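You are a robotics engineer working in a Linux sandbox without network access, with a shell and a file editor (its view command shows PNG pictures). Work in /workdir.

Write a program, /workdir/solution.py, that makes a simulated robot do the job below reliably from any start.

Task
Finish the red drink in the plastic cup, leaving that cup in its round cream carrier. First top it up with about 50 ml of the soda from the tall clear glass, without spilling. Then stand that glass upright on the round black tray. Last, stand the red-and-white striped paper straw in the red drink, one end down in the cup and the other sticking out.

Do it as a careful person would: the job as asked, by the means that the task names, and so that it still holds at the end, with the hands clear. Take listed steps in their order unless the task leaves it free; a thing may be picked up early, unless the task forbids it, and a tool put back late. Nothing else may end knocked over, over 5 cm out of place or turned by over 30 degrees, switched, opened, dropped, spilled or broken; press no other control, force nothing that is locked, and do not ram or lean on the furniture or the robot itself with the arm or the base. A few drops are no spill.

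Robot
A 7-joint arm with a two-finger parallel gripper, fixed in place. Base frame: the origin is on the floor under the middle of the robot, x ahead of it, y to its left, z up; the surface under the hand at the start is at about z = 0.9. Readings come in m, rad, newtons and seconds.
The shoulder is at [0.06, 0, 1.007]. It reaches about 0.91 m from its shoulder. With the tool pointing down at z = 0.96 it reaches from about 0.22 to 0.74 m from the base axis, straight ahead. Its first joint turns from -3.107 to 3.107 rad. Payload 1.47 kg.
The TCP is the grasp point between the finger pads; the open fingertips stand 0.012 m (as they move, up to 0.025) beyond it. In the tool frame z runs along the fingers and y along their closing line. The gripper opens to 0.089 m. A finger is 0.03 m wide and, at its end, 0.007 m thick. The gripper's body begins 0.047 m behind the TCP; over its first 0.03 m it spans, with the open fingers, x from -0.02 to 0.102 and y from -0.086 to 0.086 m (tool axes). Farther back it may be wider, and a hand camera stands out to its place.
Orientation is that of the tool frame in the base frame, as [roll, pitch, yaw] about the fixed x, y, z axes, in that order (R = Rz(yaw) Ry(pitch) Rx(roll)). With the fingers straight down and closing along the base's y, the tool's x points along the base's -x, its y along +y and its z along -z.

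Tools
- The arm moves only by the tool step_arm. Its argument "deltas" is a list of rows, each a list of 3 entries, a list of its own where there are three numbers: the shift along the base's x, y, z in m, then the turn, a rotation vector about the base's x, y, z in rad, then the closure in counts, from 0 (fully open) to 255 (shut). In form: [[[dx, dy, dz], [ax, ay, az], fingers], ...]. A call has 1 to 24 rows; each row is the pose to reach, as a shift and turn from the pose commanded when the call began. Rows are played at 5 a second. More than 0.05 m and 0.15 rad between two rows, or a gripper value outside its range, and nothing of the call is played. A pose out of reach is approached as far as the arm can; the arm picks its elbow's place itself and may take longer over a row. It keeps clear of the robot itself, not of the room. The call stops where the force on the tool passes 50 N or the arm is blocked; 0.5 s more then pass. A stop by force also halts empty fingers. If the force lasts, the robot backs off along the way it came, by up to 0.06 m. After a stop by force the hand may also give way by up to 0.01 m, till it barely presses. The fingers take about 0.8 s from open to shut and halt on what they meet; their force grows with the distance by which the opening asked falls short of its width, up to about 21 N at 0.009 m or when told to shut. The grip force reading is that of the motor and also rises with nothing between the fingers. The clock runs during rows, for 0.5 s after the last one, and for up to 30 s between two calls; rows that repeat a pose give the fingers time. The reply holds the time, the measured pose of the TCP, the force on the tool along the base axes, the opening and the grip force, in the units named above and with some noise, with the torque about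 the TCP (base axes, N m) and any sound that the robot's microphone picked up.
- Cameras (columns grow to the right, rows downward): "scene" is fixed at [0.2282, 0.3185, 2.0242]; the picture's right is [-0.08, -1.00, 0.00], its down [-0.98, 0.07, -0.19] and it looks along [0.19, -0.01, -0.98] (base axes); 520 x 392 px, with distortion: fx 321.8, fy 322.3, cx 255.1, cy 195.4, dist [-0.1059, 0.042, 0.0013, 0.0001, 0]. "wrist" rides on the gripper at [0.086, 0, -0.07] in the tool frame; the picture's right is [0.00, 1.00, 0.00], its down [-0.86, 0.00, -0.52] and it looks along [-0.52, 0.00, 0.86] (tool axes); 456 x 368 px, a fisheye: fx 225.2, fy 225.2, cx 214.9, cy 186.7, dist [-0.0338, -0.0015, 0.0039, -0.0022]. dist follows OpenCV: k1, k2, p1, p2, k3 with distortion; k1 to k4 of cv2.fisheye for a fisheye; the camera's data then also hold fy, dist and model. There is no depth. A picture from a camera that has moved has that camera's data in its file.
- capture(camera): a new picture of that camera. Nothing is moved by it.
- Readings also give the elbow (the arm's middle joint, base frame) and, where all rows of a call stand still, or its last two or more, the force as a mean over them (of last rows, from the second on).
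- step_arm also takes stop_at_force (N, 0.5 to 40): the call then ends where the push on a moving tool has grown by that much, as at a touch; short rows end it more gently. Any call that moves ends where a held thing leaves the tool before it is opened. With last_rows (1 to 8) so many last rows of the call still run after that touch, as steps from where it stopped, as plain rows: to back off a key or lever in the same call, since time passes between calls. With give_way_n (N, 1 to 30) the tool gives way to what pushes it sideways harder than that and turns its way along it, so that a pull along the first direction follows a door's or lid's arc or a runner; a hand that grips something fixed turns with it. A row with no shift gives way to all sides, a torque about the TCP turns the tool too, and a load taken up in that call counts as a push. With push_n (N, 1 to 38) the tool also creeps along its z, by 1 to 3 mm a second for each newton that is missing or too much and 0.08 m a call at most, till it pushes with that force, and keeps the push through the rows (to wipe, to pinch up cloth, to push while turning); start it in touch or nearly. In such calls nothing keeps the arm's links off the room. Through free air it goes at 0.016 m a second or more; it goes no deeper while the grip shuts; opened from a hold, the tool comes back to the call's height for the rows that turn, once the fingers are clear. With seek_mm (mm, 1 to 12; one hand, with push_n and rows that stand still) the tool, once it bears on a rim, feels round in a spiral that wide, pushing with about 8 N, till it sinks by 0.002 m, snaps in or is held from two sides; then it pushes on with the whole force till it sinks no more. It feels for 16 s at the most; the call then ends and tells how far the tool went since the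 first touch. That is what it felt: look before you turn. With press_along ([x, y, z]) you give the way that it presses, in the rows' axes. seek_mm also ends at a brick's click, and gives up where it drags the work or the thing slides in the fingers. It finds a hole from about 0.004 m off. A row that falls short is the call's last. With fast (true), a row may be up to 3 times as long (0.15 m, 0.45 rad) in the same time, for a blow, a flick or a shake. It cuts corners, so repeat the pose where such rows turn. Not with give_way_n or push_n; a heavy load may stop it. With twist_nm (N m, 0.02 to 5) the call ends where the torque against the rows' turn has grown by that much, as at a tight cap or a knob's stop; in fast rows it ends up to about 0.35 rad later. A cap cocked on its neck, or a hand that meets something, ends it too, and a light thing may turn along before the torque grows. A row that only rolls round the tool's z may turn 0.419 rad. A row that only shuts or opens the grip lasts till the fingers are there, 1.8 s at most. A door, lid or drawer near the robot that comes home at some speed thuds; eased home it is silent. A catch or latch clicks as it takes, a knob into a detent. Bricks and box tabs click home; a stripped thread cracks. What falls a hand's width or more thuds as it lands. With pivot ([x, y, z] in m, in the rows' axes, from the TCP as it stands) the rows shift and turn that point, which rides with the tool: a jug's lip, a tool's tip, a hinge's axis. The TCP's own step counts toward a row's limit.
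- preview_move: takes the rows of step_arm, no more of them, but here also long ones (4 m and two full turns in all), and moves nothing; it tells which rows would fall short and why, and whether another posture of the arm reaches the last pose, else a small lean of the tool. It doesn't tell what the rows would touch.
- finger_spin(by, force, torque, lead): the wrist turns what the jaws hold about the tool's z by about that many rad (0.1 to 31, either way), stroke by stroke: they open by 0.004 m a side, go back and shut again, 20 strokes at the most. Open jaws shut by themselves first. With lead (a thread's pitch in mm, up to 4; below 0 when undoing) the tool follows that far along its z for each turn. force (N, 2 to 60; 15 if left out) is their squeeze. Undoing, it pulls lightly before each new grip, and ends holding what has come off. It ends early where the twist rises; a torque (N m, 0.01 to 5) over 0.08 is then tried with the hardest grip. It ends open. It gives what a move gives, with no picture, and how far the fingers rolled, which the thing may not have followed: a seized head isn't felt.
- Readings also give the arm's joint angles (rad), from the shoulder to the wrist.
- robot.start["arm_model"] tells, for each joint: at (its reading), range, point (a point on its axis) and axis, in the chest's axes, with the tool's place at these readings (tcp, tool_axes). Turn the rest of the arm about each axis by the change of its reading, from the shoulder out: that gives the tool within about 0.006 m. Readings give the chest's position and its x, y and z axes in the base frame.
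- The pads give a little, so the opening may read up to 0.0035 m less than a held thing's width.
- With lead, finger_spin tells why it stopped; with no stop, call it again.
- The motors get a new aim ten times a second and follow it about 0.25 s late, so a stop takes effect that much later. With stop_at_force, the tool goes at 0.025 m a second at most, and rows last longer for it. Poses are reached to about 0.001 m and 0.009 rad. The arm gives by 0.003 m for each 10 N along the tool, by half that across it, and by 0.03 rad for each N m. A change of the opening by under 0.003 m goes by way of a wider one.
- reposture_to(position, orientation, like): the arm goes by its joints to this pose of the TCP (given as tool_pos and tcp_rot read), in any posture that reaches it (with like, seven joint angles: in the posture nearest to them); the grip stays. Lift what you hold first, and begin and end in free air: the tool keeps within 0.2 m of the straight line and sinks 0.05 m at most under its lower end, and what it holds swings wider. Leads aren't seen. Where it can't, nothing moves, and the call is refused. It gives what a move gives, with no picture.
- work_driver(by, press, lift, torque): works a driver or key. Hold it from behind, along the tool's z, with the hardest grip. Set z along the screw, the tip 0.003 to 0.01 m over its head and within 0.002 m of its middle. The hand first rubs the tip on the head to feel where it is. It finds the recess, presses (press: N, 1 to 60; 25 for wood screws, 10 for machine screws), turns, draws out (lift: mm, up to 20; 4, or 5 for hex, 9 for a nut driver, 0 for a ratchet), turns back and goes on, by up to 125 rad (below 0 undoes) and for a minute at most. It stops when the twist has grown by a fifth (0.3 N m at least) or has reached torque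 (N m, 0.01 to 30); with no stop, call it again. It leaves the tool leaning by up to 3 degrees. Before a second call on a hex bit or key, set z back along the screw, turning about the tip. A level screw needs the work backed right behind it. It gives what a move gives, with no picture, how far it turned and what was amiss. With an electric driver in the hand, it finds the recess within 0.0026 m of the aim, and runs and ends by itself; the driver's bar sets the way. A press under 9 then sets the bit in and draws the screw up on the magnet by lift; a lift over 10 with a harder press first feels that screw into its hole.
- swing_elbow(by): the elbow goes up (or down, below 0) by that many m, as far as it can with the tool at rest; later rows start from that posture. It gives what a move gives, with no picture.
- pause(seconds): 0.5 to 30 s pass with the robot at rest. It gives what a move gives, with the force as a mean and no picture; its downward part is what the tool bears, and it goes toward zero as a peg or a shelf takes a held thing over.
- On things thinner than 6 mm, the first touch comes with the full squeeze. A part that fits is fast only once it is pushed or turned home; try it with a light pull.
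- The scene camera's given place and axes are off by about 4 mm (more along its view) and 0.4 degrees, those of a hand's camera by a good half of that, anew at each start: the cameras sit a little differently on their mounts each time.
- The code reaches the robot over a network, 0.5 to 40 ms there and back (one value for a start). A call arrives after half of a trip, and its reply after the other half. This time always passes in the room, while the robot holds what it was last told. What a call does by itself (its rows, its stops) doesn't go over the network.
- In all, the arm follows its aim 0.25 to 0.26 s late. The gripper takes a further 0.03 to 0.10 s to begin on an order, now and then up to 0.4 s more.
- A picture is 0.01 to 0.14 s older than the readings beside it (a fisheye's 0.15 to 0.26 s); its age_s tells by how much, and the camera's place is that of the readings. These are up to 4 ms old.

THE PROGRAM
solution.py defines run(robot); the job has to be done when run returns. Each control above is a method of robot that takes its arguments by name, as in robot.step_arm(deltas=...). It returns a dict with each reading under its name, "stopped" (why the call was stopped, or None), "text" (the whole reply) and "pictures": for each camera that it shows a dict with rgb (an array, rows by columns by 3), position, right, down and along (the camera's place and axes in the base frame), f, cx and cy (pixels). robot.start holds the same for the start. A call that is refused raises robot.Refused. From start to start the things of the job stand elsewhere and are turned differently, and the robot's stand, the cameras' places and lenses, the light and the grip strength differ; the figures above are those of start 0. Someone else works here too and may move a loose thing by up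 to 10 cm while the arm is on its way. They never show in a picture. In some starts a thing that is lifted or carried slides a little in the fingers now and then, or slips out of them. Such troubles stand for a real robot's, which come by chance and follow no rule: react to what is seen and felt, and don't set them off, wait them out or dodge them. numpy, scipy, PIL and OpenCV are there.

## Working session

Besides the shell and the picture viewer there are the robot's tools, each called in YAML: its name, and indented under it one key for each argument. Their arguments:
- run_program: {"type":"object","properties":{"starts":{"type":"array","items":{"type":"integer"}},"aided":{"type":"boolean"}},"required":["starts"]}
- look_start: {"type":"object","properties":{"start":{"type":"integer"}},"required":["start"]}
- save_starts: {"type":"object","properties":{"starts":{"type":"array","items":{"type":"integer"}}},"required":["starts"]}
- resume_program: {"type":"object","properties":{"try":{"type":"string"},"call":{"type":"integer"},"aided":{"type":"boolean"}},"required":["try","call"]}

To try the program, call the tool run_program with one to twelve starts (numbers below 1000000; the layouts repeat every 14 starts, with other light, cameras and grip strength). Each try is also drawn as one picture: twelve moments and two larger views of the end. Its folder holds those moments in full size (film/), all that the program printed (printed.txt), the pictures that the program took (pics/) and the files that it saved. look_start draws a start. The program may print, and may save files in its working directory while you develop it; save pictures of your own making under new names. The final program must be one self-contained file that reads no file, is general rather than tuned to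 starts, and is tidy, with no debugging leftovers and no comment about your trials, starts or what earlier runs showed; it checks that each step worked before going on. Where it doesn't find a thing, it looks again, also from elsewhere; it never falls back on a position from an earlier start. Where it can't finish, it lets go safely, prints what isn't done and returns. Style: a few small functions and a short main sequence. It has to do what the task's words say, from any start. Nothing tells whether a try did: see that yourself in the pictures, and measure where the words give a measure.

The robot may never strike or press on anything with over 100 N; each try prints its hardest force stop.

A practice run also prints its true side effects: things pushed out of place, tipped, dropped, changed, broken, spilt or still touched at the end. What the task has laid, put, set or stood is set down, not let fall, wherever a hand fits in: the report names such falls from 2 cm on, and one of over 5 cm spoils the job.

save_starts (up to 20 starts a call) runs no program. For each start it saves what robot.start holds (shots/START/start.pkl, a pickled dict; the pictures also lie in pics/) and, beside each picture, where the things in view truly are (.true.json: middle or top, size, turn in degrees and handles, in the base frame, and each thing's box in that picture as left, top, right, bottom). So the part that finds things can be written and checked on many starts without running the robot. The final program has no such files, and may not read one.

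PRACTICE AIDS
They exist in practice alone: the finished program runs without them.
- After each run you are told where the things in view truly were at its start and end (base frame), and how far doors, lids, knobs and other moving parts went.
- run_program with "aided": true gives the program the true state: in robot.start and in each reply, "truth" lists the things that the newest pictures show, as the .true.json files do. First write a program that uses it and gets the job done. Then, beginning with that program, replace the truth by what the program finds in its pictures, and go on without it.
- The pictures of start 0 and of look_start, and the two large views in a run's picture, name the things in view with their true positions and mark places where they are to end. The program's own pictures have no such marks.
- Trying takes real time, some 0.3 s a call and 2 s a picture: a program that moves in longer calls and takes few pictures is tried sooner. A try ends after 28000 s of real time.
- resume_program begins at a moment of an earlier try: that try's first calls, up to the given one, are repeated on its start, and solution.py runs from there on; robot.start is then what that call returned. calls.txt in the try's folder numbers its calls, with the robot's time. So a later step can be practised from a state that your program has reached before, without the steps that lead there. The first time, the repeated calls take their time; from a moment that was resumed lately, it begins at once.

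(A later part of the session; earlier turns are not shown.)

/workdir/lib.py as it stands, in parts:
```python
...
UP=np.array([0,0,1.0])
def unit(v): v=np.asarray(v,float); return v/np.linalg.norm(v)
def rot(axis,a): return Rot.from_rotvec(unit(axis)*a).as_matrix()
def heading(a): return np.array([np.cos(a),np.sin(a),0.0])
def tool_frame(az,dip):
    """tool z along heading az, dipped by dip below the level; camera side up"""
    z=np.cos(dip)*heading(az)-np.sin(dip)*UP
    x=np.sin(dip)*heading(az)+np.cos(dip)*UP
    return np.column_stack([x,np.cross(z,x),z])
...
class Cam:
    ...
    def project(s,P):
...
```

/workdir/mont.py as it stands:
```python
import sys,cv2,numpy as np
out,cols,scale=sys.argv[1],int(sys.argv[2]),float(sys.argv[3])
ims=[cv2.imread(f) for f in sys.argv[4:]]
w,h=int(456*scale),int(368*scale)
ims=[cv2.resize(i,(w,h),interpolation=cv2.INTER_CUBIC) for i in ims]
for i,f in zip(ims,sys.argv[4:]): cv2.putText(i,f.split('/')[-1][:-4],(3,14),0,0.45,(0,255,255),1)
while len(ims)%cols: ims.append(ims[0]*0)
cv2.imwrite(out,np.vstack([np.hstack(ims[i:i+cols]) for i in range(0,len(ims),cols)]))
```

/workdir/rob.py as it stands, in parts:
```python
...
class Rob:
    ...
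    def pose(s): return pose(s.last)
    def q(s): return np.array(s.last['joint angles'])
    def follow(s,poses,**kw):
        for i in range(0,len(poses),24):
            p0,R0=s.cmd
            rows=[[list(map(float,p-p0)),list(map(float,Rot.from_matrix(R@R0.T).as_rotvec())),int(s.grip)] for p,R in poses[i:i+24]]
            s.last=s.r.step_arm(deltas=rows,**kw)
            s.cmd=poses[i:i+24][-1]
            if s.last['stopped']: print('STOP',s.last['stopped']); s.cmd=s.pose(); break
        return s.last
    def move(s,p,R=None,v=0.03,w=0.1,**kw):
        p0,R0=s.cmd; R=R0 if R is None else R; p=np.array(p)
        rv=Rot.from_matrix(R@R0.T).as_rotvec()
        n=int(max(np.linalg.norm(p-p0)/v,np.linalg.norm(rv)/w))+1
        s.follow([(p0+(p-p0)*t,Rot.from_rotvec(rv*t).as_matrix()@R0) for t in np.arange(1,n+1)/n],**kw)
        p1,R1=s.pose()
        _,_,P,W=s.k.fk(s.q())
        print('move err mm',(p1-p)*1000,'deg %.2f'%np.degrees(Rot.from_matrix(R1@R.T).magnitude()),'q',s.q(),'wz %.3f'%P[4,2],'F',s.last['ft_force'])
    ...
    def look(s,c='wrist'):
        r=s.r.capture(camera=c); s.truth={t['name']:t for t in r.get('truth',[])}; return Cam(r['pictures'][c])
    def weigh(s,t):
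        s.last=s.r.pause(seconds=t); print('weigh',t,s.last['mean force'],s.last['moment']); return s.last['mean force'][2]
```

View /workdir/pics/a.png

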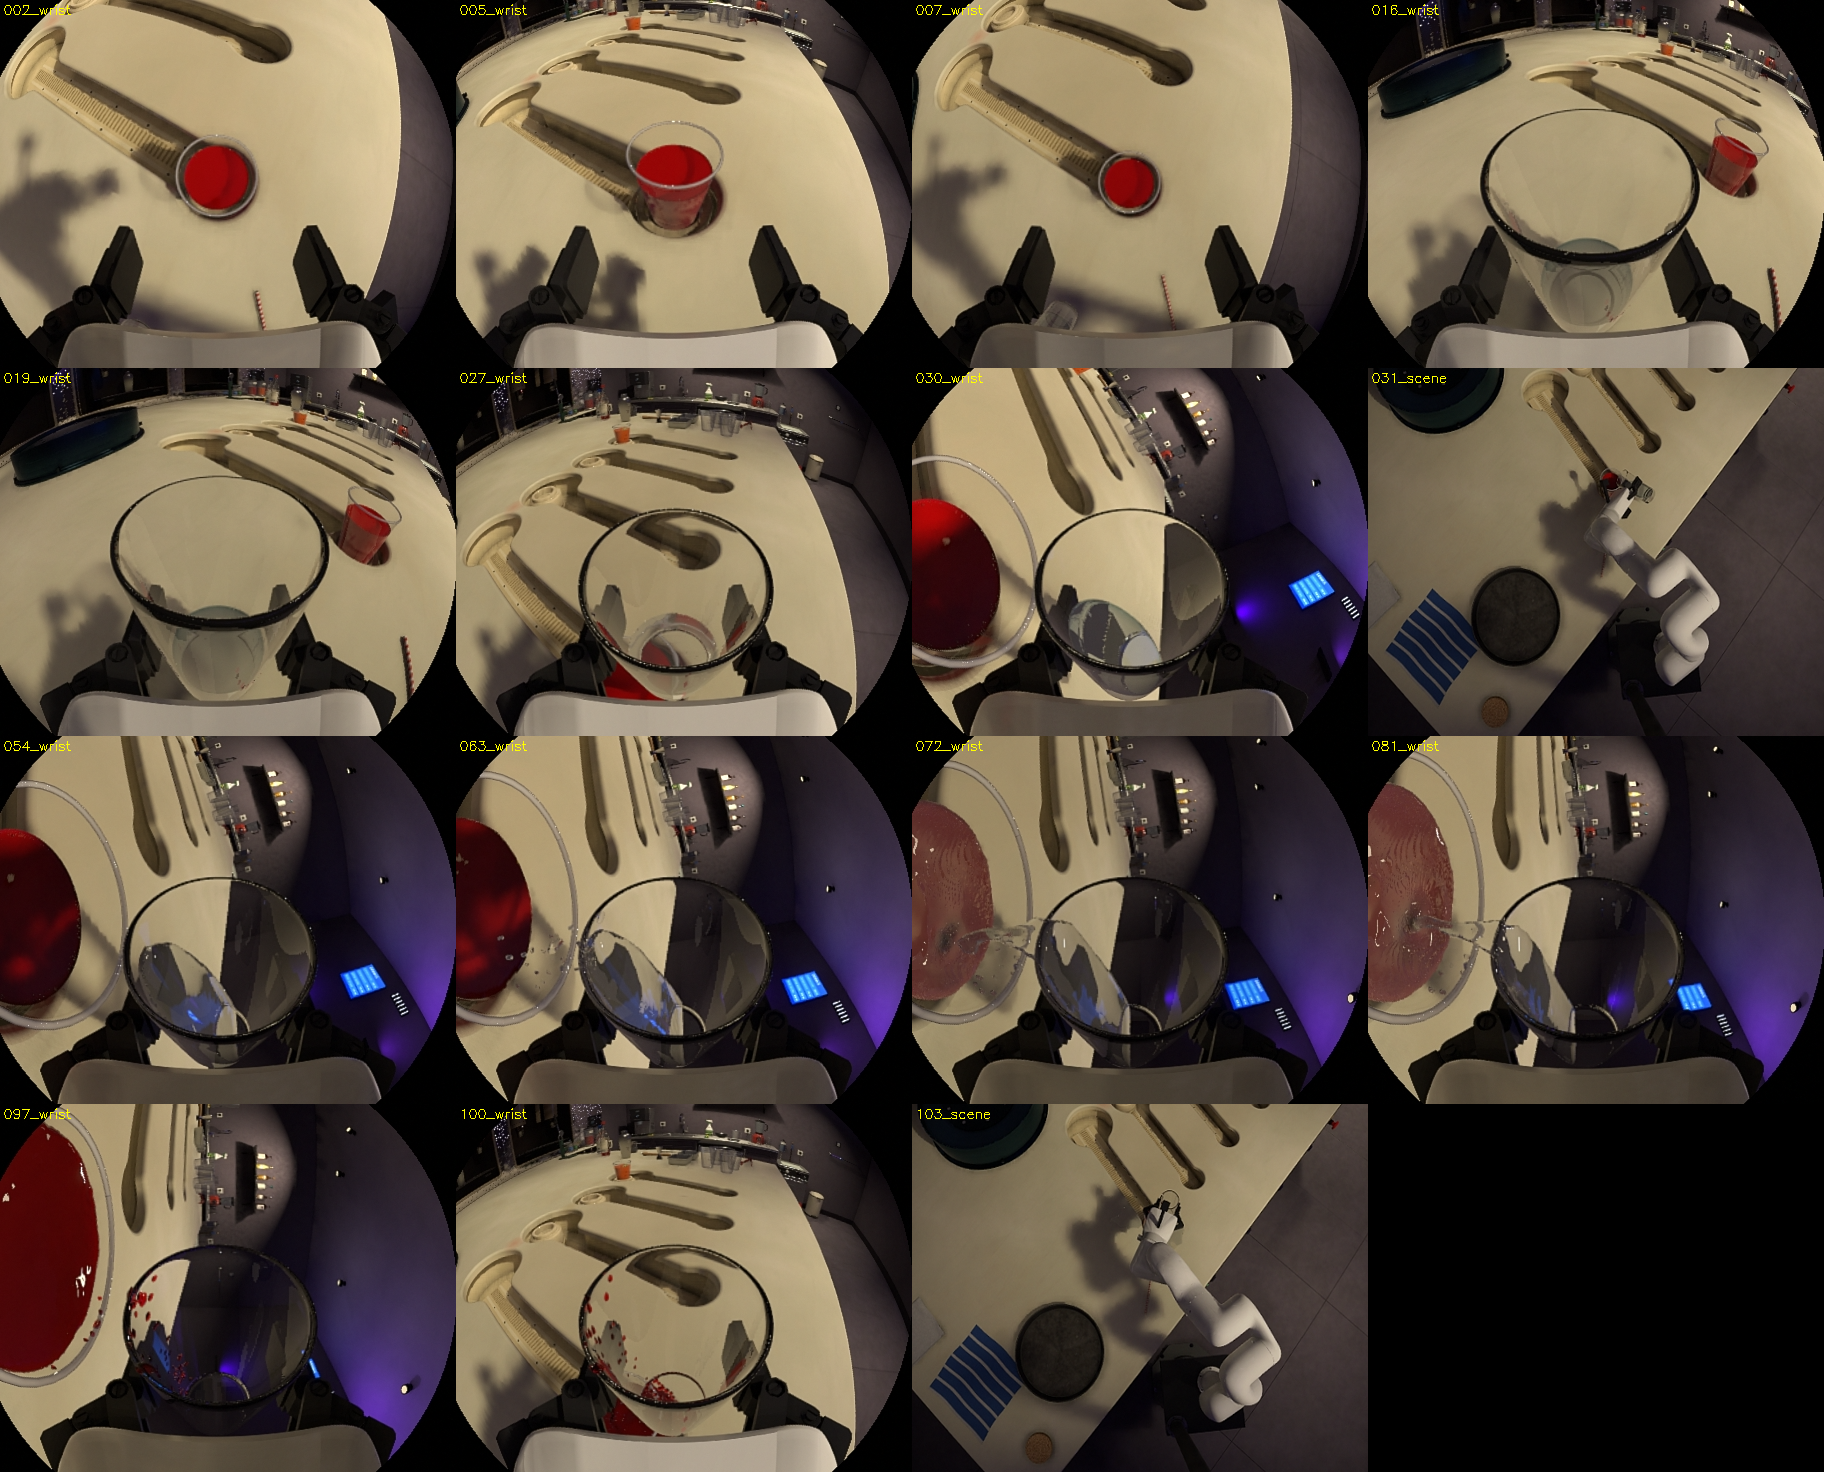

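```bash
cd /workdir; python3 - <<'EOF'
import cv2,numpy as np
d='runs/004_start0/pics/'
ims=[cv2.resize(cv2.imread(d+f'{n}_wrist.png')[20:350,0:230],None,fx=2,fy=2,interpolation=cv2.INTER_CUBIC) for n in ('063','072','081','097')]
cv2.imwrite('pics/a.png',np.hstack(ims))
EOF
cat > ring.py <<'EOF'
from lib import *
from scipy.ndimage import map_coordinates, gaussian_filter
from scipy.optimize import minimize
import json
def load(f):
    d=json.load(open(f+'.json')); d['rgb']=cv2.imread(f+'.png')[...,::-1]; return Cam(d)
def tool_of(cam):
    # tool axes from nominal wrist camera mount
    M=np.array([[0,1,0],[-0.8562,0,-0.5166],[-0.5166,0,0.8562]])
    R=cam.R.T@M
    return cam.pos-R@[0.086,0,-0.07],R
def ring(c,r,n,k=90):
    a=unit(np.cross(n,[0,1,0.01])); b=np.cross(n,a); t=np.linspace(0,2*np.pi,k,endpoint=False)
    return c+r*(np.cos(t)[:,None]*a+np.sin(t)[:,None]*b)
if __name__=='__main__':
  for n in ('019','021','027','030','100'):
    cam=load(f'runs/004_start0/pics/{n}_wrist'); p,R=tool_of(cam)
    g=np.log(cam.rgb.astype(float).mean(2)+10); ridge=gaussian_filter(g,5)-gaussian_filter(g,1.2)
    dip=np.radians(14)
    def pts(v):
        d=dip+v[3]/100; up=np.array([np.cos(d),0,-np.sin(d)]); fw=np.array([np.sin(d),0,np.cos(d)])
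        return p+ring(up*v[0]/1000+fw*v[1]/1000+[0,v[2]/1000,0],0.0305,up)@R.T
    def f(v):
        uv=cam.project(pts(v)); return -map_coordinates(ridge,uv.T[::-1],order=1).mean()
    best=min((minimize(f,[h,3,0,0],method='Nelder-Mead',options=dict(initial_simplex=np.array([h,3,0,0])+np.vstack([np.zeros(4),2*np.eye(4)]))) for h in range(45,70,3)),key=lambda r:r.fun)
    print(n,best.x.round(1),best.fun)
EOF
python3 ring.py
```

```text
019 [62.2  4.6  1.4  2.5] -0.5903276059213327
021 [62.1  4.7  1.4  2.7] -0.5510598711723722
027 [47.5  2.7  1.5  9.3] -0.6443377539907276
030 [47.6  2.8  1.8  9.5] -0.5293428648793341
100 [47.4  2.9  1.6  9.3] -0.6313235708037067
```

View /workdir/pics/a.png

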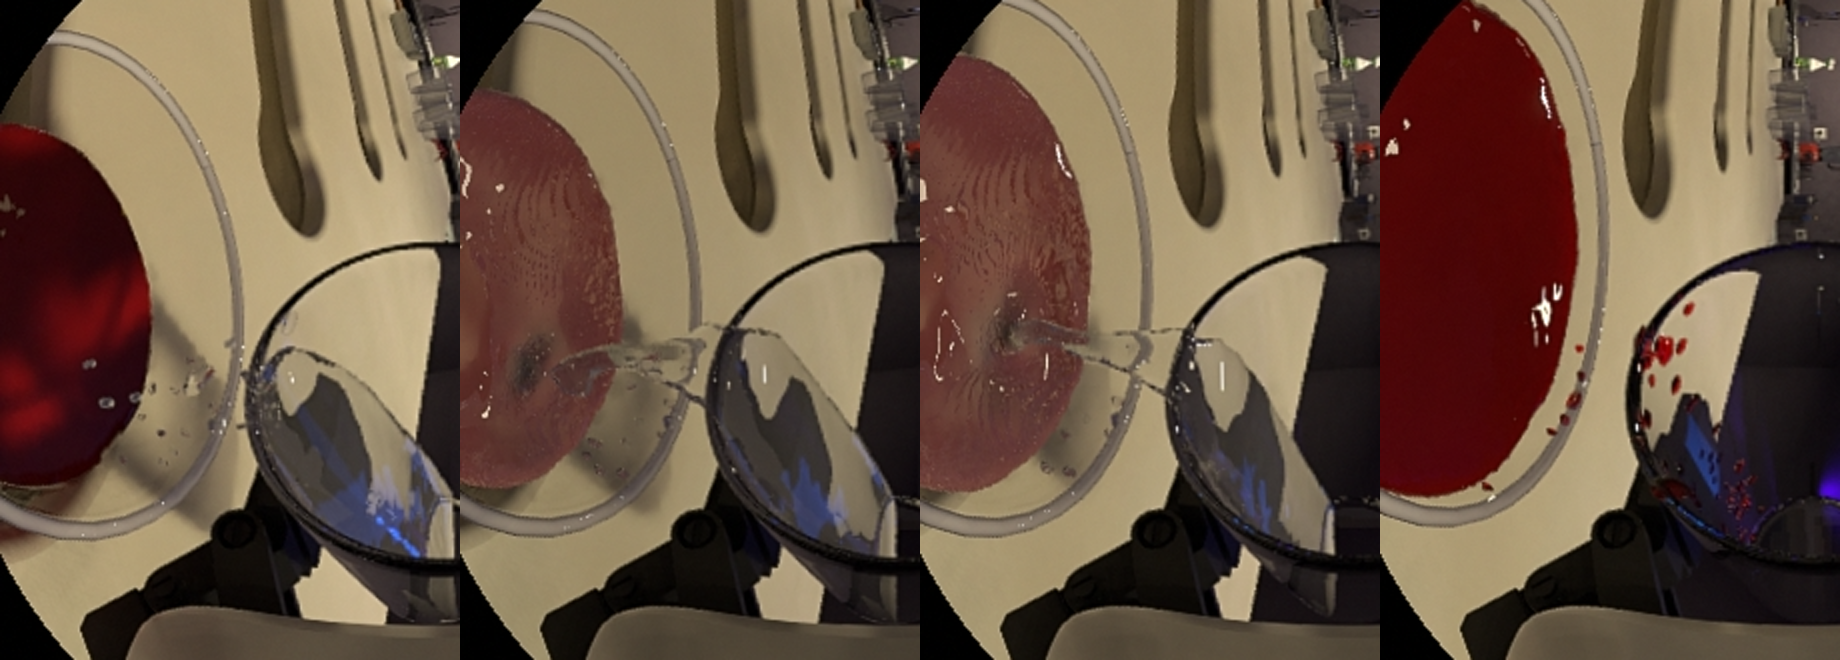

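```bash
cd /workdir; sed -n 18,32p runs/004_start0/calls.txt; cat > e3.py <<'EOF'
def run(robot):
    b=Rob(robot); b.grip=255; c=np.array([0.709,0.204]); D=np.radians
    radc=np.arctan2(c[1],c[0]-0.06); azc=radc-D(45); dip=D(14)
    w0=-4.015
    h=heading(azc); left=np.cross(UP,h); R0=tool_frame(azc,dip)
    lip0=0.050*UP+0.001*h+0.031*left
    def at(th,z):
        Q=rot(h,-th); return np.r_[c[:2],z]-0.003*left-Q@lip0,Q@R0
    b.move(*at(0,1.145))
    zz=lambda t: np.interp(t,[0,30,50,65,90],[1.145,1.08,1.02,0.99,0.985])
    b.follow([at(D(t),zz(t)) for t in range(3,70,3)]); b.look()
    for t in (71,73,75,77,78.5,79.5):
        b.follow([at(D(t),zz(t))]); 
        if t in (75,78.5): b.look()
        up=b.pose()[1]@R0.T@UP
        w=[b.r.pause(seconds=s)['mean force'][2] for s in (4,20)]
        print('tilt',t,'meas %.2f'%np.degrees(np.arccos(up[2])),'ml',(np.array(w)-w0)/9.81*1000, b.q())
    b.look()
    b.follow([at(D(t),zz(t)) for t in range(78,-1,-3)]); b.weigh(30); b.weigh(30)
    b.move(at(0,1.145)[0]-0.1*h); b.look()
EOF
cat lib.py rob.py e3.py > solution.py
```

```text
18 21.0 s capture
19 51.5 s pause
20 82.0 s pause
21 84.8 s step_arm
22 84.8 s capture
23 89.3 s step_arm
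24 89.3 s capture
25 89.4 s capture
26 90.3 s step_arm
27 94.8 s pause
28 115.4 s pause
29 116.3 s step_arm
30 120.8 s pause
31 141.4 s pause
32 142.3 s step_arm
```

resume_program:
  try: "004_start0"
  call: 22
  aided: true

```text
start 0: the program ran to its end; ended at 316 s after 30 calls; force stops 0; side effects: glass is still touched; picture: runs/005_start0/film.png
truly, at the start (base frame, m): tall glass middle [0.546, 0.437, 0.975], turned -32.0 degrees; red cup middle [0.709, 0.204, 0.911], turned -44.0 degrees; tray top [0.235, 0.618, 0.905], turned 147.0 degrees; paper straw middle [0.443, 0.25, 0.903], turned 166.0 degrees
truly, at the end (base frame, m): tall glass middle [0.607, 0.218, 1.068], turned -54.0 degrees; red cup middle [0.71, 0.207, 0.911], turned -44.0 degrees; tray top [0.235, 0.618, 0.905], turned 147.0 degrees; lane one cup carrier middle [0.708, 0.205, 0.836], slid to 0.5868 (shut 0.0, open 0.587)
truly, parts that move: lane one cup carrier slides from 0 (shut) to 587 (open) mm: 587 at the start, 586.8 to 587 on the way, 586.8 at the end
move err mm [-0.387 -1.718 -0.4  ] deg 0.23 q [ 0.449  0.215  0.065  1.857 -1.639  0.956  2.019] wz 1.186 F [0.2, -0.5, -3.1]
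tilt 71 meas 71.13 ml [430.683 313.456] [ 0.559  0.452  0.033  1.861 -1.707  1.328  1.065]
tilt 73 meas 72.68 ml [210.499 221.713] [ 0.562  0.452  0.031  1.861 -1.712  1.333  1.042]
tilt 75 meas 74.76 ml [148.318 157.492] [ 0.567  0.459  0.03   1.854 -1.714  1.344  1.007]
tilt 77 meas 77.16 ml [104.485 110.601] [ 0.572  0.468  0.028  1.843 -1.712  1.361  0.967]
tilt 78.5 meas 78.43 ml [30.071 41.284] [ 0.576  0.469  0.026  1.843 -1.716  1.367  0.946]
tilt 79.5 meas 79.29 ml [62.691 42.304] [ 0.576  0.471  0.024  1.84  -1.716  1.367  0.929]
weigh 30 [-0.01, -0.07, -3.56] [0.05, 0.0, 0.01]
weigh 30 [-0.02, -0.05, -3.58] [0.01, 0.02, 0.01]
move err mm [ 0.273 -0.971 -2.2  ] deg 0.39 q [ 0.56   0.077  0.162  2.032 -1.546  1.147  2.054] wz 1.186 F [0.2, 0.0, -4.1]
```

```bash
cd /workdir
cat > solution.py <<'EOF'
import numpy as np
def run(robot):
    np.set_printoptions(precision=3,suppress=True,linewidth=170)
    for s,n in ((0.5,30),(2,30),(5,30),(10,20),(30,16)):
        F=np.array([robot.pause(seconds=s)['mean force'] for _ in range(n)])
        print(s,'mean',F.mean(0),'sd',F.std(0),'lag1',np.mean((F[1:]-F.mean(0))*(F[:-1]-F.mean(0)))/F.var(0).mean())
    print(F.T)
EOF
```

```text
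(no output)
```

run_program:
  starts: [1]
  aided: true

```text
start 1: the program ran to its end; ended at 972 s after 126 calls; force stops 0; side effects: none; picture: runs/006_start1/film.png
truly, at the start (base frame, m): tall glass middle [0.585, 0.463, 0.975], turned -157.0 degrees; red cup middle [0.709, 0.204, 0.911], turned -44.0 degrees; tray top [0.355, 0.666, 0.904], turned -47.0 degrees; paper straw middle [0.241, 0.356, 0.903], turned -27.0 degrees
truly, at the end (base frame, m): tall glass middle [0.585, 0.463, 0.975], turned -157.0 degrees; red cup middle [0.709, 0.204, 0.911], turned -44.0 degrees; tray top [0.355, 0.666, 0.904], turned -47.0 degrees; paper straw middle [0.241, 0.356, 0.903], turned -27.0 degrees
0.5 mean [ 0.017 -0.019 -0.001] sd [0.123 0.144 0.153] lag1 -0.17715887546056897
2 mean [ 0.009 -0.023  0.008] sd [0.076 0.126 0.097] lag1 -0.08367541170639142
5 mean [-0.015  0.013  0.003] sd [0.076 0.058 0.074] lag1 0.02015984435555715
10 mean [ 0.002 -0.003  0.007] sd [0.05  0.041 0.042] lag1 0.22696087398261994
30 mean [-0.001  0.008 -0.001] sd [0.032 0.029 0.027] lag1 -0.12550640338792796
[[ 0.   -0.01  0.02 -0.04 -0.07  0.    0.04  0.02 -0.01  0.05  0.    0.    0.01 -0.06  0.03  0.01]
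 [ 0.05  0.05 -0.02  0.01  0.05  0.01  0.03 -0.02 -0.01  0.01 -0.05  0.03  0.01  0.02 -0.02 -0.02]
 [ 0.01 -0.05 -0.02  0.04  0.   -0.01 -0.02  0.   -0.01  0.04 -0.05  0.03 -0.01  0.03  0.01  0.  ]]
```

save_starts:
  starts: [14,15,16,17,18,19,20,21,22,23,24,25,26,27,28,29,30,31,32,33]

```text
shots/14: start.pkl, pics/000_scene.true.json, pics/000_wrist.true.json
shots/15: start.pkl, pics/000_scene.true.json, pics/000_wrist.true.json
shots/16: start.pkl, pics/000_scene.true.json, pics/000_wrist.true.json
shots/17: start.pkl, pics/000_scene.true.json, pics/000_wrist.true.json
shots/18: start.pkl, pics/000_scene.true.json, pics/000_wrist.true.json
shots/19: start.pkl, pics/000_scene.true.json, pics/000_wrist.true.json
shots/20: start.pkl, pics/000_scene.true.json, pics/000_wrist.true.json
shots/21: start.pkl, pics/000_scene.true.json, pics/000_wrist.true.json
shots/22: start.pkl, pics/000_scene.true.json, pics/000_wrist.true.json
shots/23: start.pkl, pics/000_scene.true.json, pics/000_wrist.true.json
shots/24: start.pkl, pics/000_scene.true.json, pics/000_wrist.true.json
shots/25: start.pkl, pics/000_scene.true.json, pics/000_wrist.true.json
shots/26: start.pkl, pics/000_scene.true.json, pics/000_wrist.true.json
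shots/27: start.pkl, pics/000_scene.true.json, pics/000_wrist.true.json
shots/28: start.pkl, pics/000_scene.true.json, pics/000_wrist.true.json
shots/29: start.pkl, pics/000_scene.true.json, pics/000_wrist.true.json
shots/30: start.pkl, pics/000_scene.true.json, pics/000_wrist.true.json
shots/31: start.pkl, pics/000_scene.true.json, pics/000_wrist.true.json
shots/32: start.pkl, pics/000_scene.true.json, pics/000_wrist.true.json
shots/33: start.pkl, pics/000_scene.true.json, pics/000_wrist.true.json
```

save_starts:
  starts: [34,35,36,37,38,39,40,41,42,43,44,45,46,47,48,49,50,51,52,53]

```text
shots/34: start.pkl, pics/000_scene.true.json, pics/000_wrist.true.json
shots/35: start.pkl, pics/000_scene.true.json, pics/000_wrist.true.json
shots/36: start.pkl, pics/000_scene.true.json, pics/000_wrist.true.json
shots/37: start.pkl, pics/000_scene.true.json, pics/000_wrist.true.json
shots/38: start.pkl, pics/000_scene.true.json, pics/000_wrist.true.json
shots/39: start.pkl, pics/000_scene.true.json, pics/000_wrist.true.json
shots/40: start.pkl, pics/000_scene.true.json, pics/000_wrist.true.json
shots/41: start.pkl, pics/000_scene.true.json, pics/000_wrist.true.json
shots/42: start.pkl, pics/000_scene.true.json, pics/000_wrist.true.json
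shots/43: start.pkl, pics/000_scene.true.json, pics/000_wrist.true.json
shots/44: start.pkl, pics/000_scene.true.json, pics/000_wrist.true.json
shots/45: start.pkl, pics/000_scene.true.json, pics/000_wrist.true.json
shots/46: start.pkl, pics/000_scene.true.json, pics/000_wrist.true.json
shots/47: start.pkl, pics/000_scene.true.json, pics/000_wrist.true.json
shots/48: start.pkl, pics/000_scene.true.json, pics/000_wrist.true.json
shots/49: start.pkl, pics/000_scene.true.json, pics/000_wrist.true.json
shots/50: start.pkl, pics/000_scene.true.json, pics/000_wrist.true.json
shots/51: start.pkl, pics/000_scene.true.json, pics/000_wrist.true.json
shots/52: start.pkl, pics/000_scene.true.json, pics/000_wrist.true.json
shots/53: start.pkl, pics/000_scene.true.json, pics/000_wrist.true.json
```

```bash
cd /workdir; cat > det.py <<'EOF'
from lib import *
from scipy.ndimage import map_coordinates, gaussian_filter, shift as ndshift
TABLE=0.9
class Top:
    def __init__(s,cam,z,mid,half,res):
        n=int(half/res); t=np.arange(-n,n+1)*res
        s.x0,s.y0,s.res=mid[0]+t[0],mid[1]+t[0],res
        X,Y=np.meshgrid(mid[0]+t,mid[1]+t)
        uv=cam.project(np.dstack([X,Y,np.full_like(X,z)])).astype(np.float32)
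        h,w=cam.rgb.shape[:2]
        s.ok=(uv[...,0]>1)&(uv[...,0]<w-2)&(uv[...,1]>1)&(uv[...,1]<h-2)
        s.img=np.log(cv2.remap(cam.rgb.astype(np.float32),uv[...,0],uv[...,1],cv2.INTER_CUBIC,borderMode=cv2.BORDER_REPLICATE).clip(0)+10)
        s.grey=s.img.mean(2); s.red=s.img[...,0]-s.img[...,1]
    def at(s,a,d):
        M=np.float32([[1,0,d[0]/s.res],[0,1,d[1]/s.res]])
        return cv2.warpAffine(a,M,a.shape[::-1],flags=cv2.INTER_LINEAR|cv2.WARP_INVERSE_MAP,borderMode=cv2.BORDER_REPLICATE)
    def peak(s,sc):
        sc=np.where(s.ok,sc,-9); i,j=np.unravel_index(sc.argmax(),sc.shape)
        sc2=sc.copy(); cv2.circle(sc2,(int(j),int(i)),int(0.12/s.res),-9,-1)
        return np.array([s.x0+j*s.res,s.y0+i*s.res]),sc[i,j],sc2.max()
DIRS=[heading(a) for a in np.linspace(0,2*np.pi,32,endpoint=False)]
def glass(cam,mid,half,res=0.002):
    t=Top(cam,TABLE+0.15,mid,half,res); g=t.grey; r=0.0305; d=0.006
    sc=np.mean([np.clip((np.minimum(t.at(g,(r+d)*u),t.at(g,(r-d)*u))-t.at(g,r*u))/0.12,-0.5,1) for u in DIRS],0)
    return t.peak(cv2.GaussianBlur(sc,(0,0),0.7))
def cup(cam,mid,half,res=0.003):
    t=Top(cam,TABLE+0.04,mid,half,res); a=np.clip((t.red-0.5)/0.8,0,1)
    sc=np.mean([(t.at(a,0.012*u)+t.at(a,0.028*u))/2-t.at(a,0.05*u) for u in DIRS],0)
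    return t.peak(cv2.GaussianBlur(sc,(0,0),1.5))
def tray(cam,mid,half,res=0.004):
    t=Top(cam,TABLE+0.02,mid,half,res); g=t.grey
    sc=np.mean([np.clip((t.at(g,0.187*u)-np.maximum(t.at(g,0.165*u),t.at(g,0.12*u)))/0.5,-0.3,1) for u in DIRS],0)
    return t.peak(cv2.GaussianBlur(sc,(0,0),1))
def straw(cam,mid,half,res=0.003):
    t=Top(cam,TABLE+0.003,mid,half,res); a=cv2.GaussianBlur(t.red,(0,0),0.002/res)
    best=np.full(a.shape,-9,np.float32); ang=best*0
    n=int(0.0985/res)
    for th in np.linspace(0,np.pi,60,endpoint=False):
        u=heading(th); v=heading(th+np.pi/2)
        k=np.zeros((2*n+1,)*2,np.float32); cv2.line(k,tuple(np.round((n-n*u[:2])*16).astype(int).tolist()),tuple(np.round((n+n*u[:2])*16).astype(int).tolist()),1.0,1,cv2.LINE_8,4)
        ridge=np.clip((a-np.maximum(t.at(a,0.012*v),t.at(a,-0.012*v)))/0.08,-0.5,1)*t.ok
        sc=cv2.filter2D(ridge.astype(np.float32),-1,k/k.sum())
        ang[sc>best]=th; best=np.maximum(best,sc)
    p,s1,s2=t.peak(best)
    return p,s1,s2,ang[int(round((p[1]-t.y0)/res)),int(round((p[0]-t.x0)/res))]
if __name__=='__main__':
    import pickle,json,time
    np.set_printoptions(precision=3,suppress=True,linewidth=170)
    rows=[]
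    for s in range(54):
        d=pickle.load(open(f'shots/{s}/start.pkl','rb')); cam=Cam(d['pictures']['scene'])
        T={t['name']:t for t in json.load(open(f'shots/{s}/pics/000_scene.true.json'))['things']}
        row=[]; t0=time.time()
        for f,n in ((glass,'tall glass'),(cup,'red cup'),(tray,'tray'),(straw,'paper straw')):
            r=f(cam,(0.3,0.05),0.85)
            if n not in T: row+=[np.nan,r[1],r[2]]; print(s,'no',n); continue
            c=T[n].get('centre',T[n].get('top'))
            row+=[np.linalg.norm(r[0]-c[:2])*1000,r[1],r[2]]
        row.append((np.degrees(r[3])-T.get(n,{'yaw':np.nan})['yaw']+90)%180-90)
        rows.append(row)
        if max(row[0::3][:4])>25: print(s,np.array(row))
    rows=np.array(rows); print(np.nanmin(rows,0));print(np.nanmedian(rows,0));print(np.nanmax(rows,0)); print(time.time()-t0)
EOF
python3 det.py
```

```text
3 [  4.243   0.643   0.17    4.123   0.983   0.      5.      0.876   0.321 660.11    1.      0.989 -83.   ]
4 [ 10.198   0.723   0.192  11.705   0.983   0.001   9.22    0.86    0.348 616.887   1.      1.    -52.   ]
5 [  7.      0.773   0.15    5.099   0.82    0.001   3.162   0.775   0.342 668.958   1.      0.998 -46.   ]
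6 [  7.616   0.622   0.169   3.      0.977   0.001   8.544   0.947   0.296 691.608   1.      1.    -77.   ]
7 [  5.831   0.406   0.183   6.708   0.971   0.     11.402   0.871   0.255 580.539   1.      0.989  77.   ]
8 [  4.123   0.548   0.315   2.236   0.968   0.001   6.708   0.913   0.316 542.369   1.      0.996  34.   ]
11 [814.433   0.258   0.242   4.243   0.979   0.001   8.544   0.725   0.314 648.198   1.      0.997 -47.   ]
12 [ 10.63    0.554   0.159  13.601   0.95    0.      9.055   0.797   0.282 733.917   0.96    0.959  -3.   ]
20 [  7.616   0.672   0.218   8.485   0.978   0.003  12.042   0.976   0.304 696.869   1.      1.    -77.   ]
21 [  8.062   0.792   0.236   7.      0.962   0.     13.038   0.856   0.309 591.461   1.      0.996  77.   ]
22 [  4.123   0.759   0.212  11.18    0.883   0.249   2.236   0.91    0.303 532.226   1.      0.968  31.   ]
24 [  9.22    0.857   0.225   9.434   0.965   0.002   8.062   0.894   0.28  573.917   1.      1.    -59.   ]
30 [ 11.045   0.529   0.309  10.05    0.964   0.     13.601   0.928   0.271 507.56    0.991   0.973 -86.   ]
31 [  4.123   0.464   0.234   7.071   0.978   0.      4.123   0.854   0.278 664.233   1.      0.992 -83.   ]
32 [267.589   0.287   0.277  10.198   0.958   0.001   5.385   0.8     0.295   7.071   1.      0.857  -1.   ]
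33 [ 12.53    0.639   0.311  13.038   0.975   0.     13.038   0.804   0.279 659.412   1.      0.98  -46.   ]
35 [ 14.213   0.683   0.223  15.      0.979   0.     15.811   0.89    0.353 559.151   1.      0.987  77.   ]
36 [ 13.892   0.673   0.159  18.385   0.88    0.     13.454   0.911   0.389 518.603   0.989   0.978  34.   ]
37 [  6.325   0.427   0.206   7.28    0.976   0.001  12.042   0.494   0.267 536.412   1.      0.989 -22.   ]
38 [  5.      0.739   0.284   2.236   0.98    0.006   5.      0.906   0.336 616.828   1.      1.    -59.   ]
39 [  9.434   0.301   0.245   6.708   0.975   0.012  15.      0.676   0.302 603.697   1.      0.985 -50.   ]
41 [  1.      0.467   0.214   2.828   0.974   0.008  11.18    0.752   0.298 552.091   1.      0.983 -11.   ]
47 [  3.      0.504   0.189   2.236   0.981   0.001   3.162   0.842   0.279 668.958   1.      1.    -46.   ]
48 [  5.831   0.616   0.26    6.708   0.888   0.005   5.      0.996   0.277 687.893   1.      0.994 -77.   ]
49 [  1.414   0.62    0.153   3.      0.935   0.      4.243   0.871   0.299 584.391   1.      0.965  77.   ]
51 [  5.657   0.751   0.2     8.246   0.976   0.007   8.062   0.698   0.332 529.698   1.      0.982 -19.   ]
52 [  4.123   0.866   0.197   4.472   0.961   0.003   8.062   0.895   0.309 588.914   1.      0.974 -59.   ]
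[  1.      0.258   0.128   1.414   0.82    0.      1.      0.494   0.255   1.      0.96    0.466 -86.   ]
[ 6.204  0.641  0.211  6.854  0.966  0.001  7.036  0.858  0.299 14.157  1.     0.968 -1.   ]
[814.433   0.866   0.329  18.385   0.983   0.353  15.811   0.996   0.389 733.917   1.      1.     77.   ]
2.5743000507354736
```

```bash
cd /workdir; python3 - <<'EOF'
from det import *
import pickle,json
rows=[]
for s in (11,32,39,7,37,25,53,31,41):
    d=pickle.load(open(f'shots/{s}/start.pkl','rb')); cam=Cam(d['pictures']['scene'])
    T={t['name']:t for t in json.load(open(f'shots/{s}/pics/000_scene.true.json'))['things']}
    t=Top(cam,1.05,T['tall glass']['centre'],0.07,0.0008)
    a=(np.exp(t.img)-10); a=(a/a.max()*255).astype(np.uint8)[...,::-1]
    b=t.img[...,2]-t.img[...,0]; b=cv2.cvtColor(np.clip((b-np.median(b))*400+128,0,255).astype(np.uint8),cv2.COLOR_GRAY2BGR)
    t=Top(cam,0.903,T['paper straw']['centre'],0.14,0.0016)
    c=t.img@[1,-2,1]; c=cv2.cvtColor(np.clip((c-np.median(c))*400+128,0,255).astype(np.uint8),cv2.COLOR_GRAY2BGR)
    rows.append(np.vstack([a,b,c]))
cv2.imwrite('pics/a.png',np.hstack(rows))
EOF
```

```text
(no output)
```

View /workdir/pics/a.png

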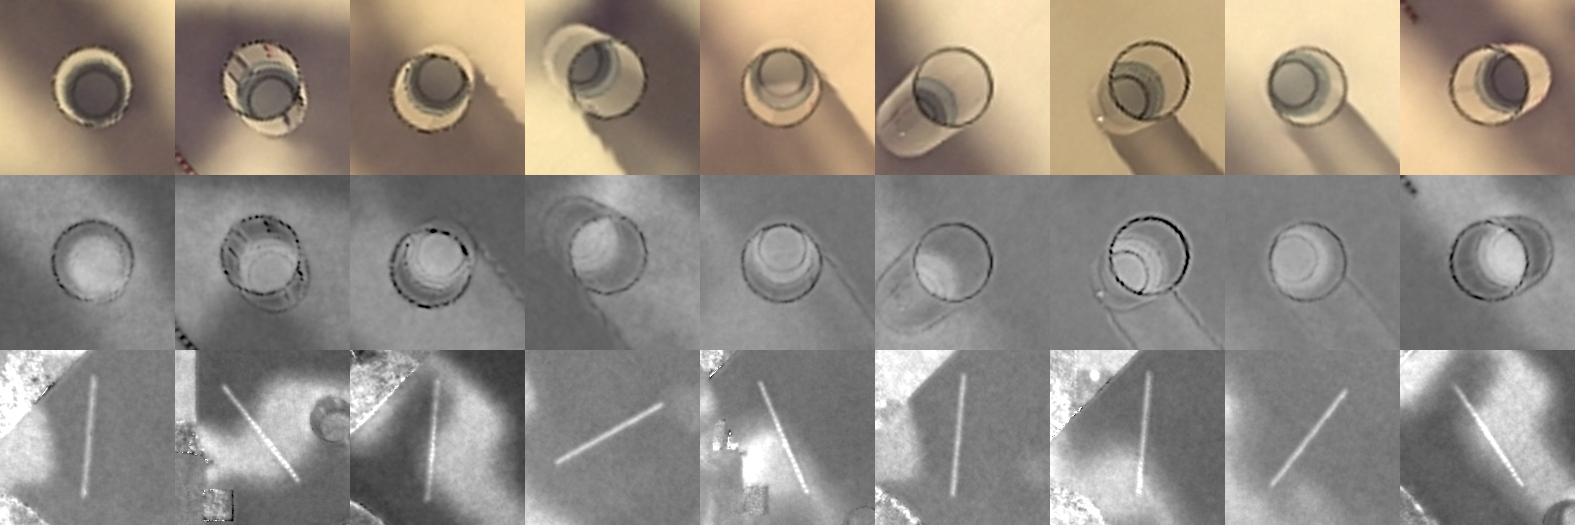

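```bash
cd /workdir; python3 - <<'EOF'
s=open('det.py').read()
a=s.index('def glass'); b=s.index('def cup')
s=s[:a]+'''def glass(cam,mid,half,res=0.0015):
    t=Top(cam,TABLE+0.15,mid,half,res); g=t.img[...,2].copy(); r=0.0305
    sc=0
    for u in DIRS[:16]:
        near=np.minimum(np.maximum(t.at(g,0.0035*u),t.at(g,0.006*u)),np.maximum(t.at(g,-0.0035*u),t.at(g,-0.006*u)))
        ridge=np.clip((near-g)/0.15,-0.5,1)
        sc=sc+t.at(ridge,r*u)+t.at(ridge,-r*u)
    sc=sc/32
    busy=np.clip(np.abs(cv2.GaussianBlur(t.grey,(0,0),0.002/res)-cv2.GaussianBlur(t.grey,(0,0),0.005/res))/0.05,0,1)
    sc=sc-0.5*np.mean([t.at(busy,0.05*u) for u in DIRS[::2]],0)
    return t.peak(cv2.GaussianBlur(sc,(0,0),0.5))
'''+s[b:]
s=s.replace("a=cv2.GaussianBlur(t.red,(0,0),0.002/res)","a=cv2.GaussianBlur(t.img@np.float32([1,-2,1]),(0,0),0.002/res); g=t.grey")
s=s.replace("        ridge=np.clip((a-np.maximum(t.at(a,0.012*v),t.at(a,-0.012*v)))/0.08,-0.5,1)*t.ok",
"""        even=np.abs(t.at(g,0.015*v)-t.at(g,-0.015*v))<0.3
        ridge=np.clip((a-np.maximum(t.at(a,0.012*v),t.at(a,-0.012*v)))/0.1,-0.5,1)*(t.ok&even&(t.at(g,0.015*v)>3.4))""")
open('det.py','w').write(s)
EOF
python3 det.py
```

```text
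39 [  8.5     0.421   0.249   6.708   0.975   0.012  15.      0.676   0.302 653.074   0.475   0.301 -68.   ]
[  0.5     0.244   0.069   1.414   0.82    0.      1.      0.494   0.255   1.      0.475   0.301 -68.   ]
[6.01  0.743 0.139 6.854 0.966 0.001 7.036 0.858 0.299 7.936 0.972 0.382 0.5  ]
[ 12.53    0.884   0.277  18.385   0.983   0.353  15.811   0.996   0.389 653.074   0.998   0.862   2.   ]
4.250692367553711
```

```bash
cd /workdir; python3 - <<'EOF'
from det import *
import pickle,json
rows=[]
for s in range(54):
    d=pickle.load(open(f'shots/{s}/start.pkl','rb')); cam=Cam(d['pictures']['scene'])
    T={t['name']:t for t in json.load(open(f'shots/{s}/pics/000_scene.true.json'))['things']}
    r=straw(cam,(0.3,0.05),0.85); g=glass(cam,(0.3,0.05),0.85)
    if r[1]<0.8 or r[2]>0.55 or g[1]<0.5: print(s,r,g)
EOF
python3 mont.py pics/a.png 3 1.2 shots/39/pics/000_scene.png shots/32/pics/000_scene.png shots/22/pics/000_scene.png
```

```text
1 (array([0.231, 0.356]), np.float32(0.73136663), np.float32(0.59421974), np.float32(2.6703537)) (array([0.579, 0.464]), np.float32(0.7885263), np.float32(0.102934994))
5 (array([ 0.303, -0.181]), np.float32(0.766352), np.float32(0.31065357), np.float32(0.7853982)) (array([ 0.5175, -0.121 ]), np.float32(0.78063756), np.float32(0.10306941))
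7 (array([0.405, 0.236]), np.float32(0.9943873), np.float32(0.37375185), np.float32(2.6179938)) (array([0.5925, 0.212 ]), np.float32(0.49535465), np.float32(0.15870579))
11 (array([0.33 , 0.197]), np.float32(0.9757793), np.float32(0.38868037), np.float32(1.6755161)) (array([0.669 , 0.3785]), np.float32(0.2440834), np.float32(0.17809755))
12 (array([0.468, 0.167]), np.float32(0.7680461), np.float32(0.354291), np.float32(0.83775806)) (array([0.4365, 0.2495]), np.float32(0.62954533), np.float32(0.1268266))
14 (array([0.444, 0.242]), np.float32(0.91214925), np.float32(0.86247814), np.float32(2.8797932)) (array([0.546 , 0.4325]), np.float32(0.54140216), np.float32(0.10961565))
19 (array([ 0.303, -0.187]), np.float32(0.98716825), np.float32(0.55297464), np.float32(0.7853982)) (array([ 0.519 , -0.1315]), np.float32(0.5024673), np.float32(0.16545859))
21 (array([0.408, 0.251]), np.float32(0.9765446), np.float32(0.6592715), np.float32(2.6179938)) (array([0.594, 0.224]), np.float32(0.8248207), np.float32(0.1946626))
24 (array([ 0.285, -0.106]), np.float32(0.6298808), np.float32(0.43213862), np.float32(1.0471976)) (array([ 0.4035, -0.2695]), np.float32(0.79060185), np.float32(0.10525392))
26 (array([0.468, 0.182]), np.float32(0.61447847), np.float32(0.3953079), np.float32(0.83775806)) (array([0.4305, 0.26  ]), np.float32(0.79306555), np.float32(0.106570385))
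29 (array([0.237, 0.353]), np.float32(0.9835271), np.float32(0.37964), np.float32(2.6703537)) (array([0.585, 0.464]), np.float32(0.438131), np.float32(0.12209883))
32 (array([ 0.321, -0.1  ]), np.float32(0.9843143), np.float32(0.37570405), np.float32(0.89011794)) (array([ 0.4485, -0.103 ]), np.float32(0.39943835), np.float32(0.16760685))
34 (array([0.351, 0.134]), np.float32(0.90565115), np.float32(0.58472896), np.float32(2.1991148)) (array([0.7305, 0.419 ]), np.float32(0.81431794), np.float32(0.06854629))
36 (array([0.375, 0.323]), np.float32(0.8253135), np.float32(0.6139708), np.float32(0.2617994)) (array([0.495, 0.389]), np.float32(0.7508025), np.float32(0.0860539))
37 (array([0.324, 0.26 ]), np.float32(0.57875985), np.float32(0.38038197), np.float32(1.1519173)) (array([0.4575, 0.3935]), np.float32(0.55934674), np.float32(0.14621808))
38 (array([ 0.291, -0.118]), np.float32(0.6650159), np.float32(0.46241733), np.float32(1.0471976)) (array([ 0.4125, -0.2725]), np.float32(0.86328495), np.float32(0.14854702))
39 (array([-0.225, -0.151]), np.float32(0.4749408), np.float32(0.30088753), np.float32(0.4712389)) (array([0.6585, 0.389 ]), np.float32(0.42099518), np.float32(0.24858205))
49 (array([0.411, 0.242]), np.float32(0.7772811), np.float32(0.4519337), np.float32(2.6179938)) (array([0.594 , 0.2165]), np.float32(0.7130345), np.float32(0.11993219))
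52 (array([ 0.288, -0.109]), np.float32(0.6545838), np.float32(0.30949485), np.float32(1.0471976)) (array([ 0.4095, -0.2635]), np.float32(0.8840086), np.float32(0.13310604))
```

View /workdir/pics/a.png

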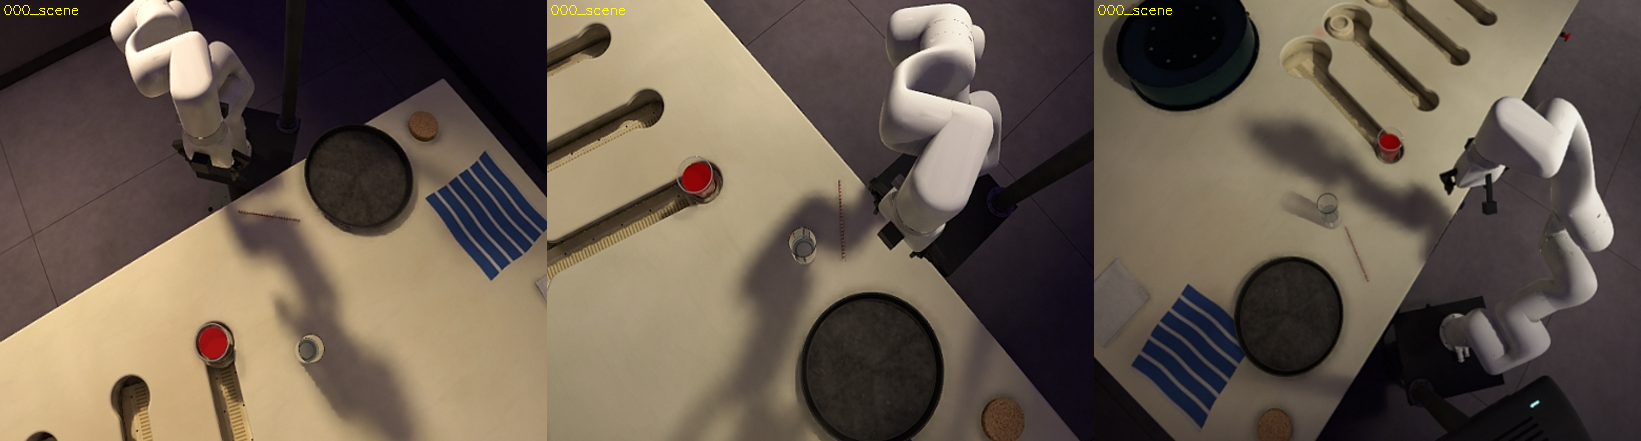

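```bash
cd /workdir; python3 - <<'EOF'
from det import *
import pickle,json
rows=[]
for s in (0,1,3,4,5,6,8,9,10,11,13,39):
    d=pickle.load(open(f'shots/{s}/start.pkl','rb')); cam=Cam(d['pictures']['scene'])
    t=Top(cam,0.74,(0,0),0.45,0.003)
    a=np.clip((t.img-2.3)*110,0,255).astype(np.uint8)[...,::-1].copy()*t.ok[...,None]
    a=np.ascontiguousarray(a.astype(np.uint8))
    for x in (-0.2,-0.1,0,0.1,0.2):
        for y in (-0.2,-0.1,0,0.1,0.2): cv2.circle(a,(int((x-t.x0)/t.res),int((y-t.y0)/t.res)),1,(0,255,0) if x or y else (0,0,255),-1)
    a=np.ascontiguousarray(a[::-1]); cv2.putText(a,str(s),(3,14),0,0.5,(0,255,255),1)
    rows.append(a)
cv2.imwrite('pics/a.png',np.vstack([np.hstack(rows[:6]),np.hstack(rows[6:])]))
EOF
```

```text
(no output)
```

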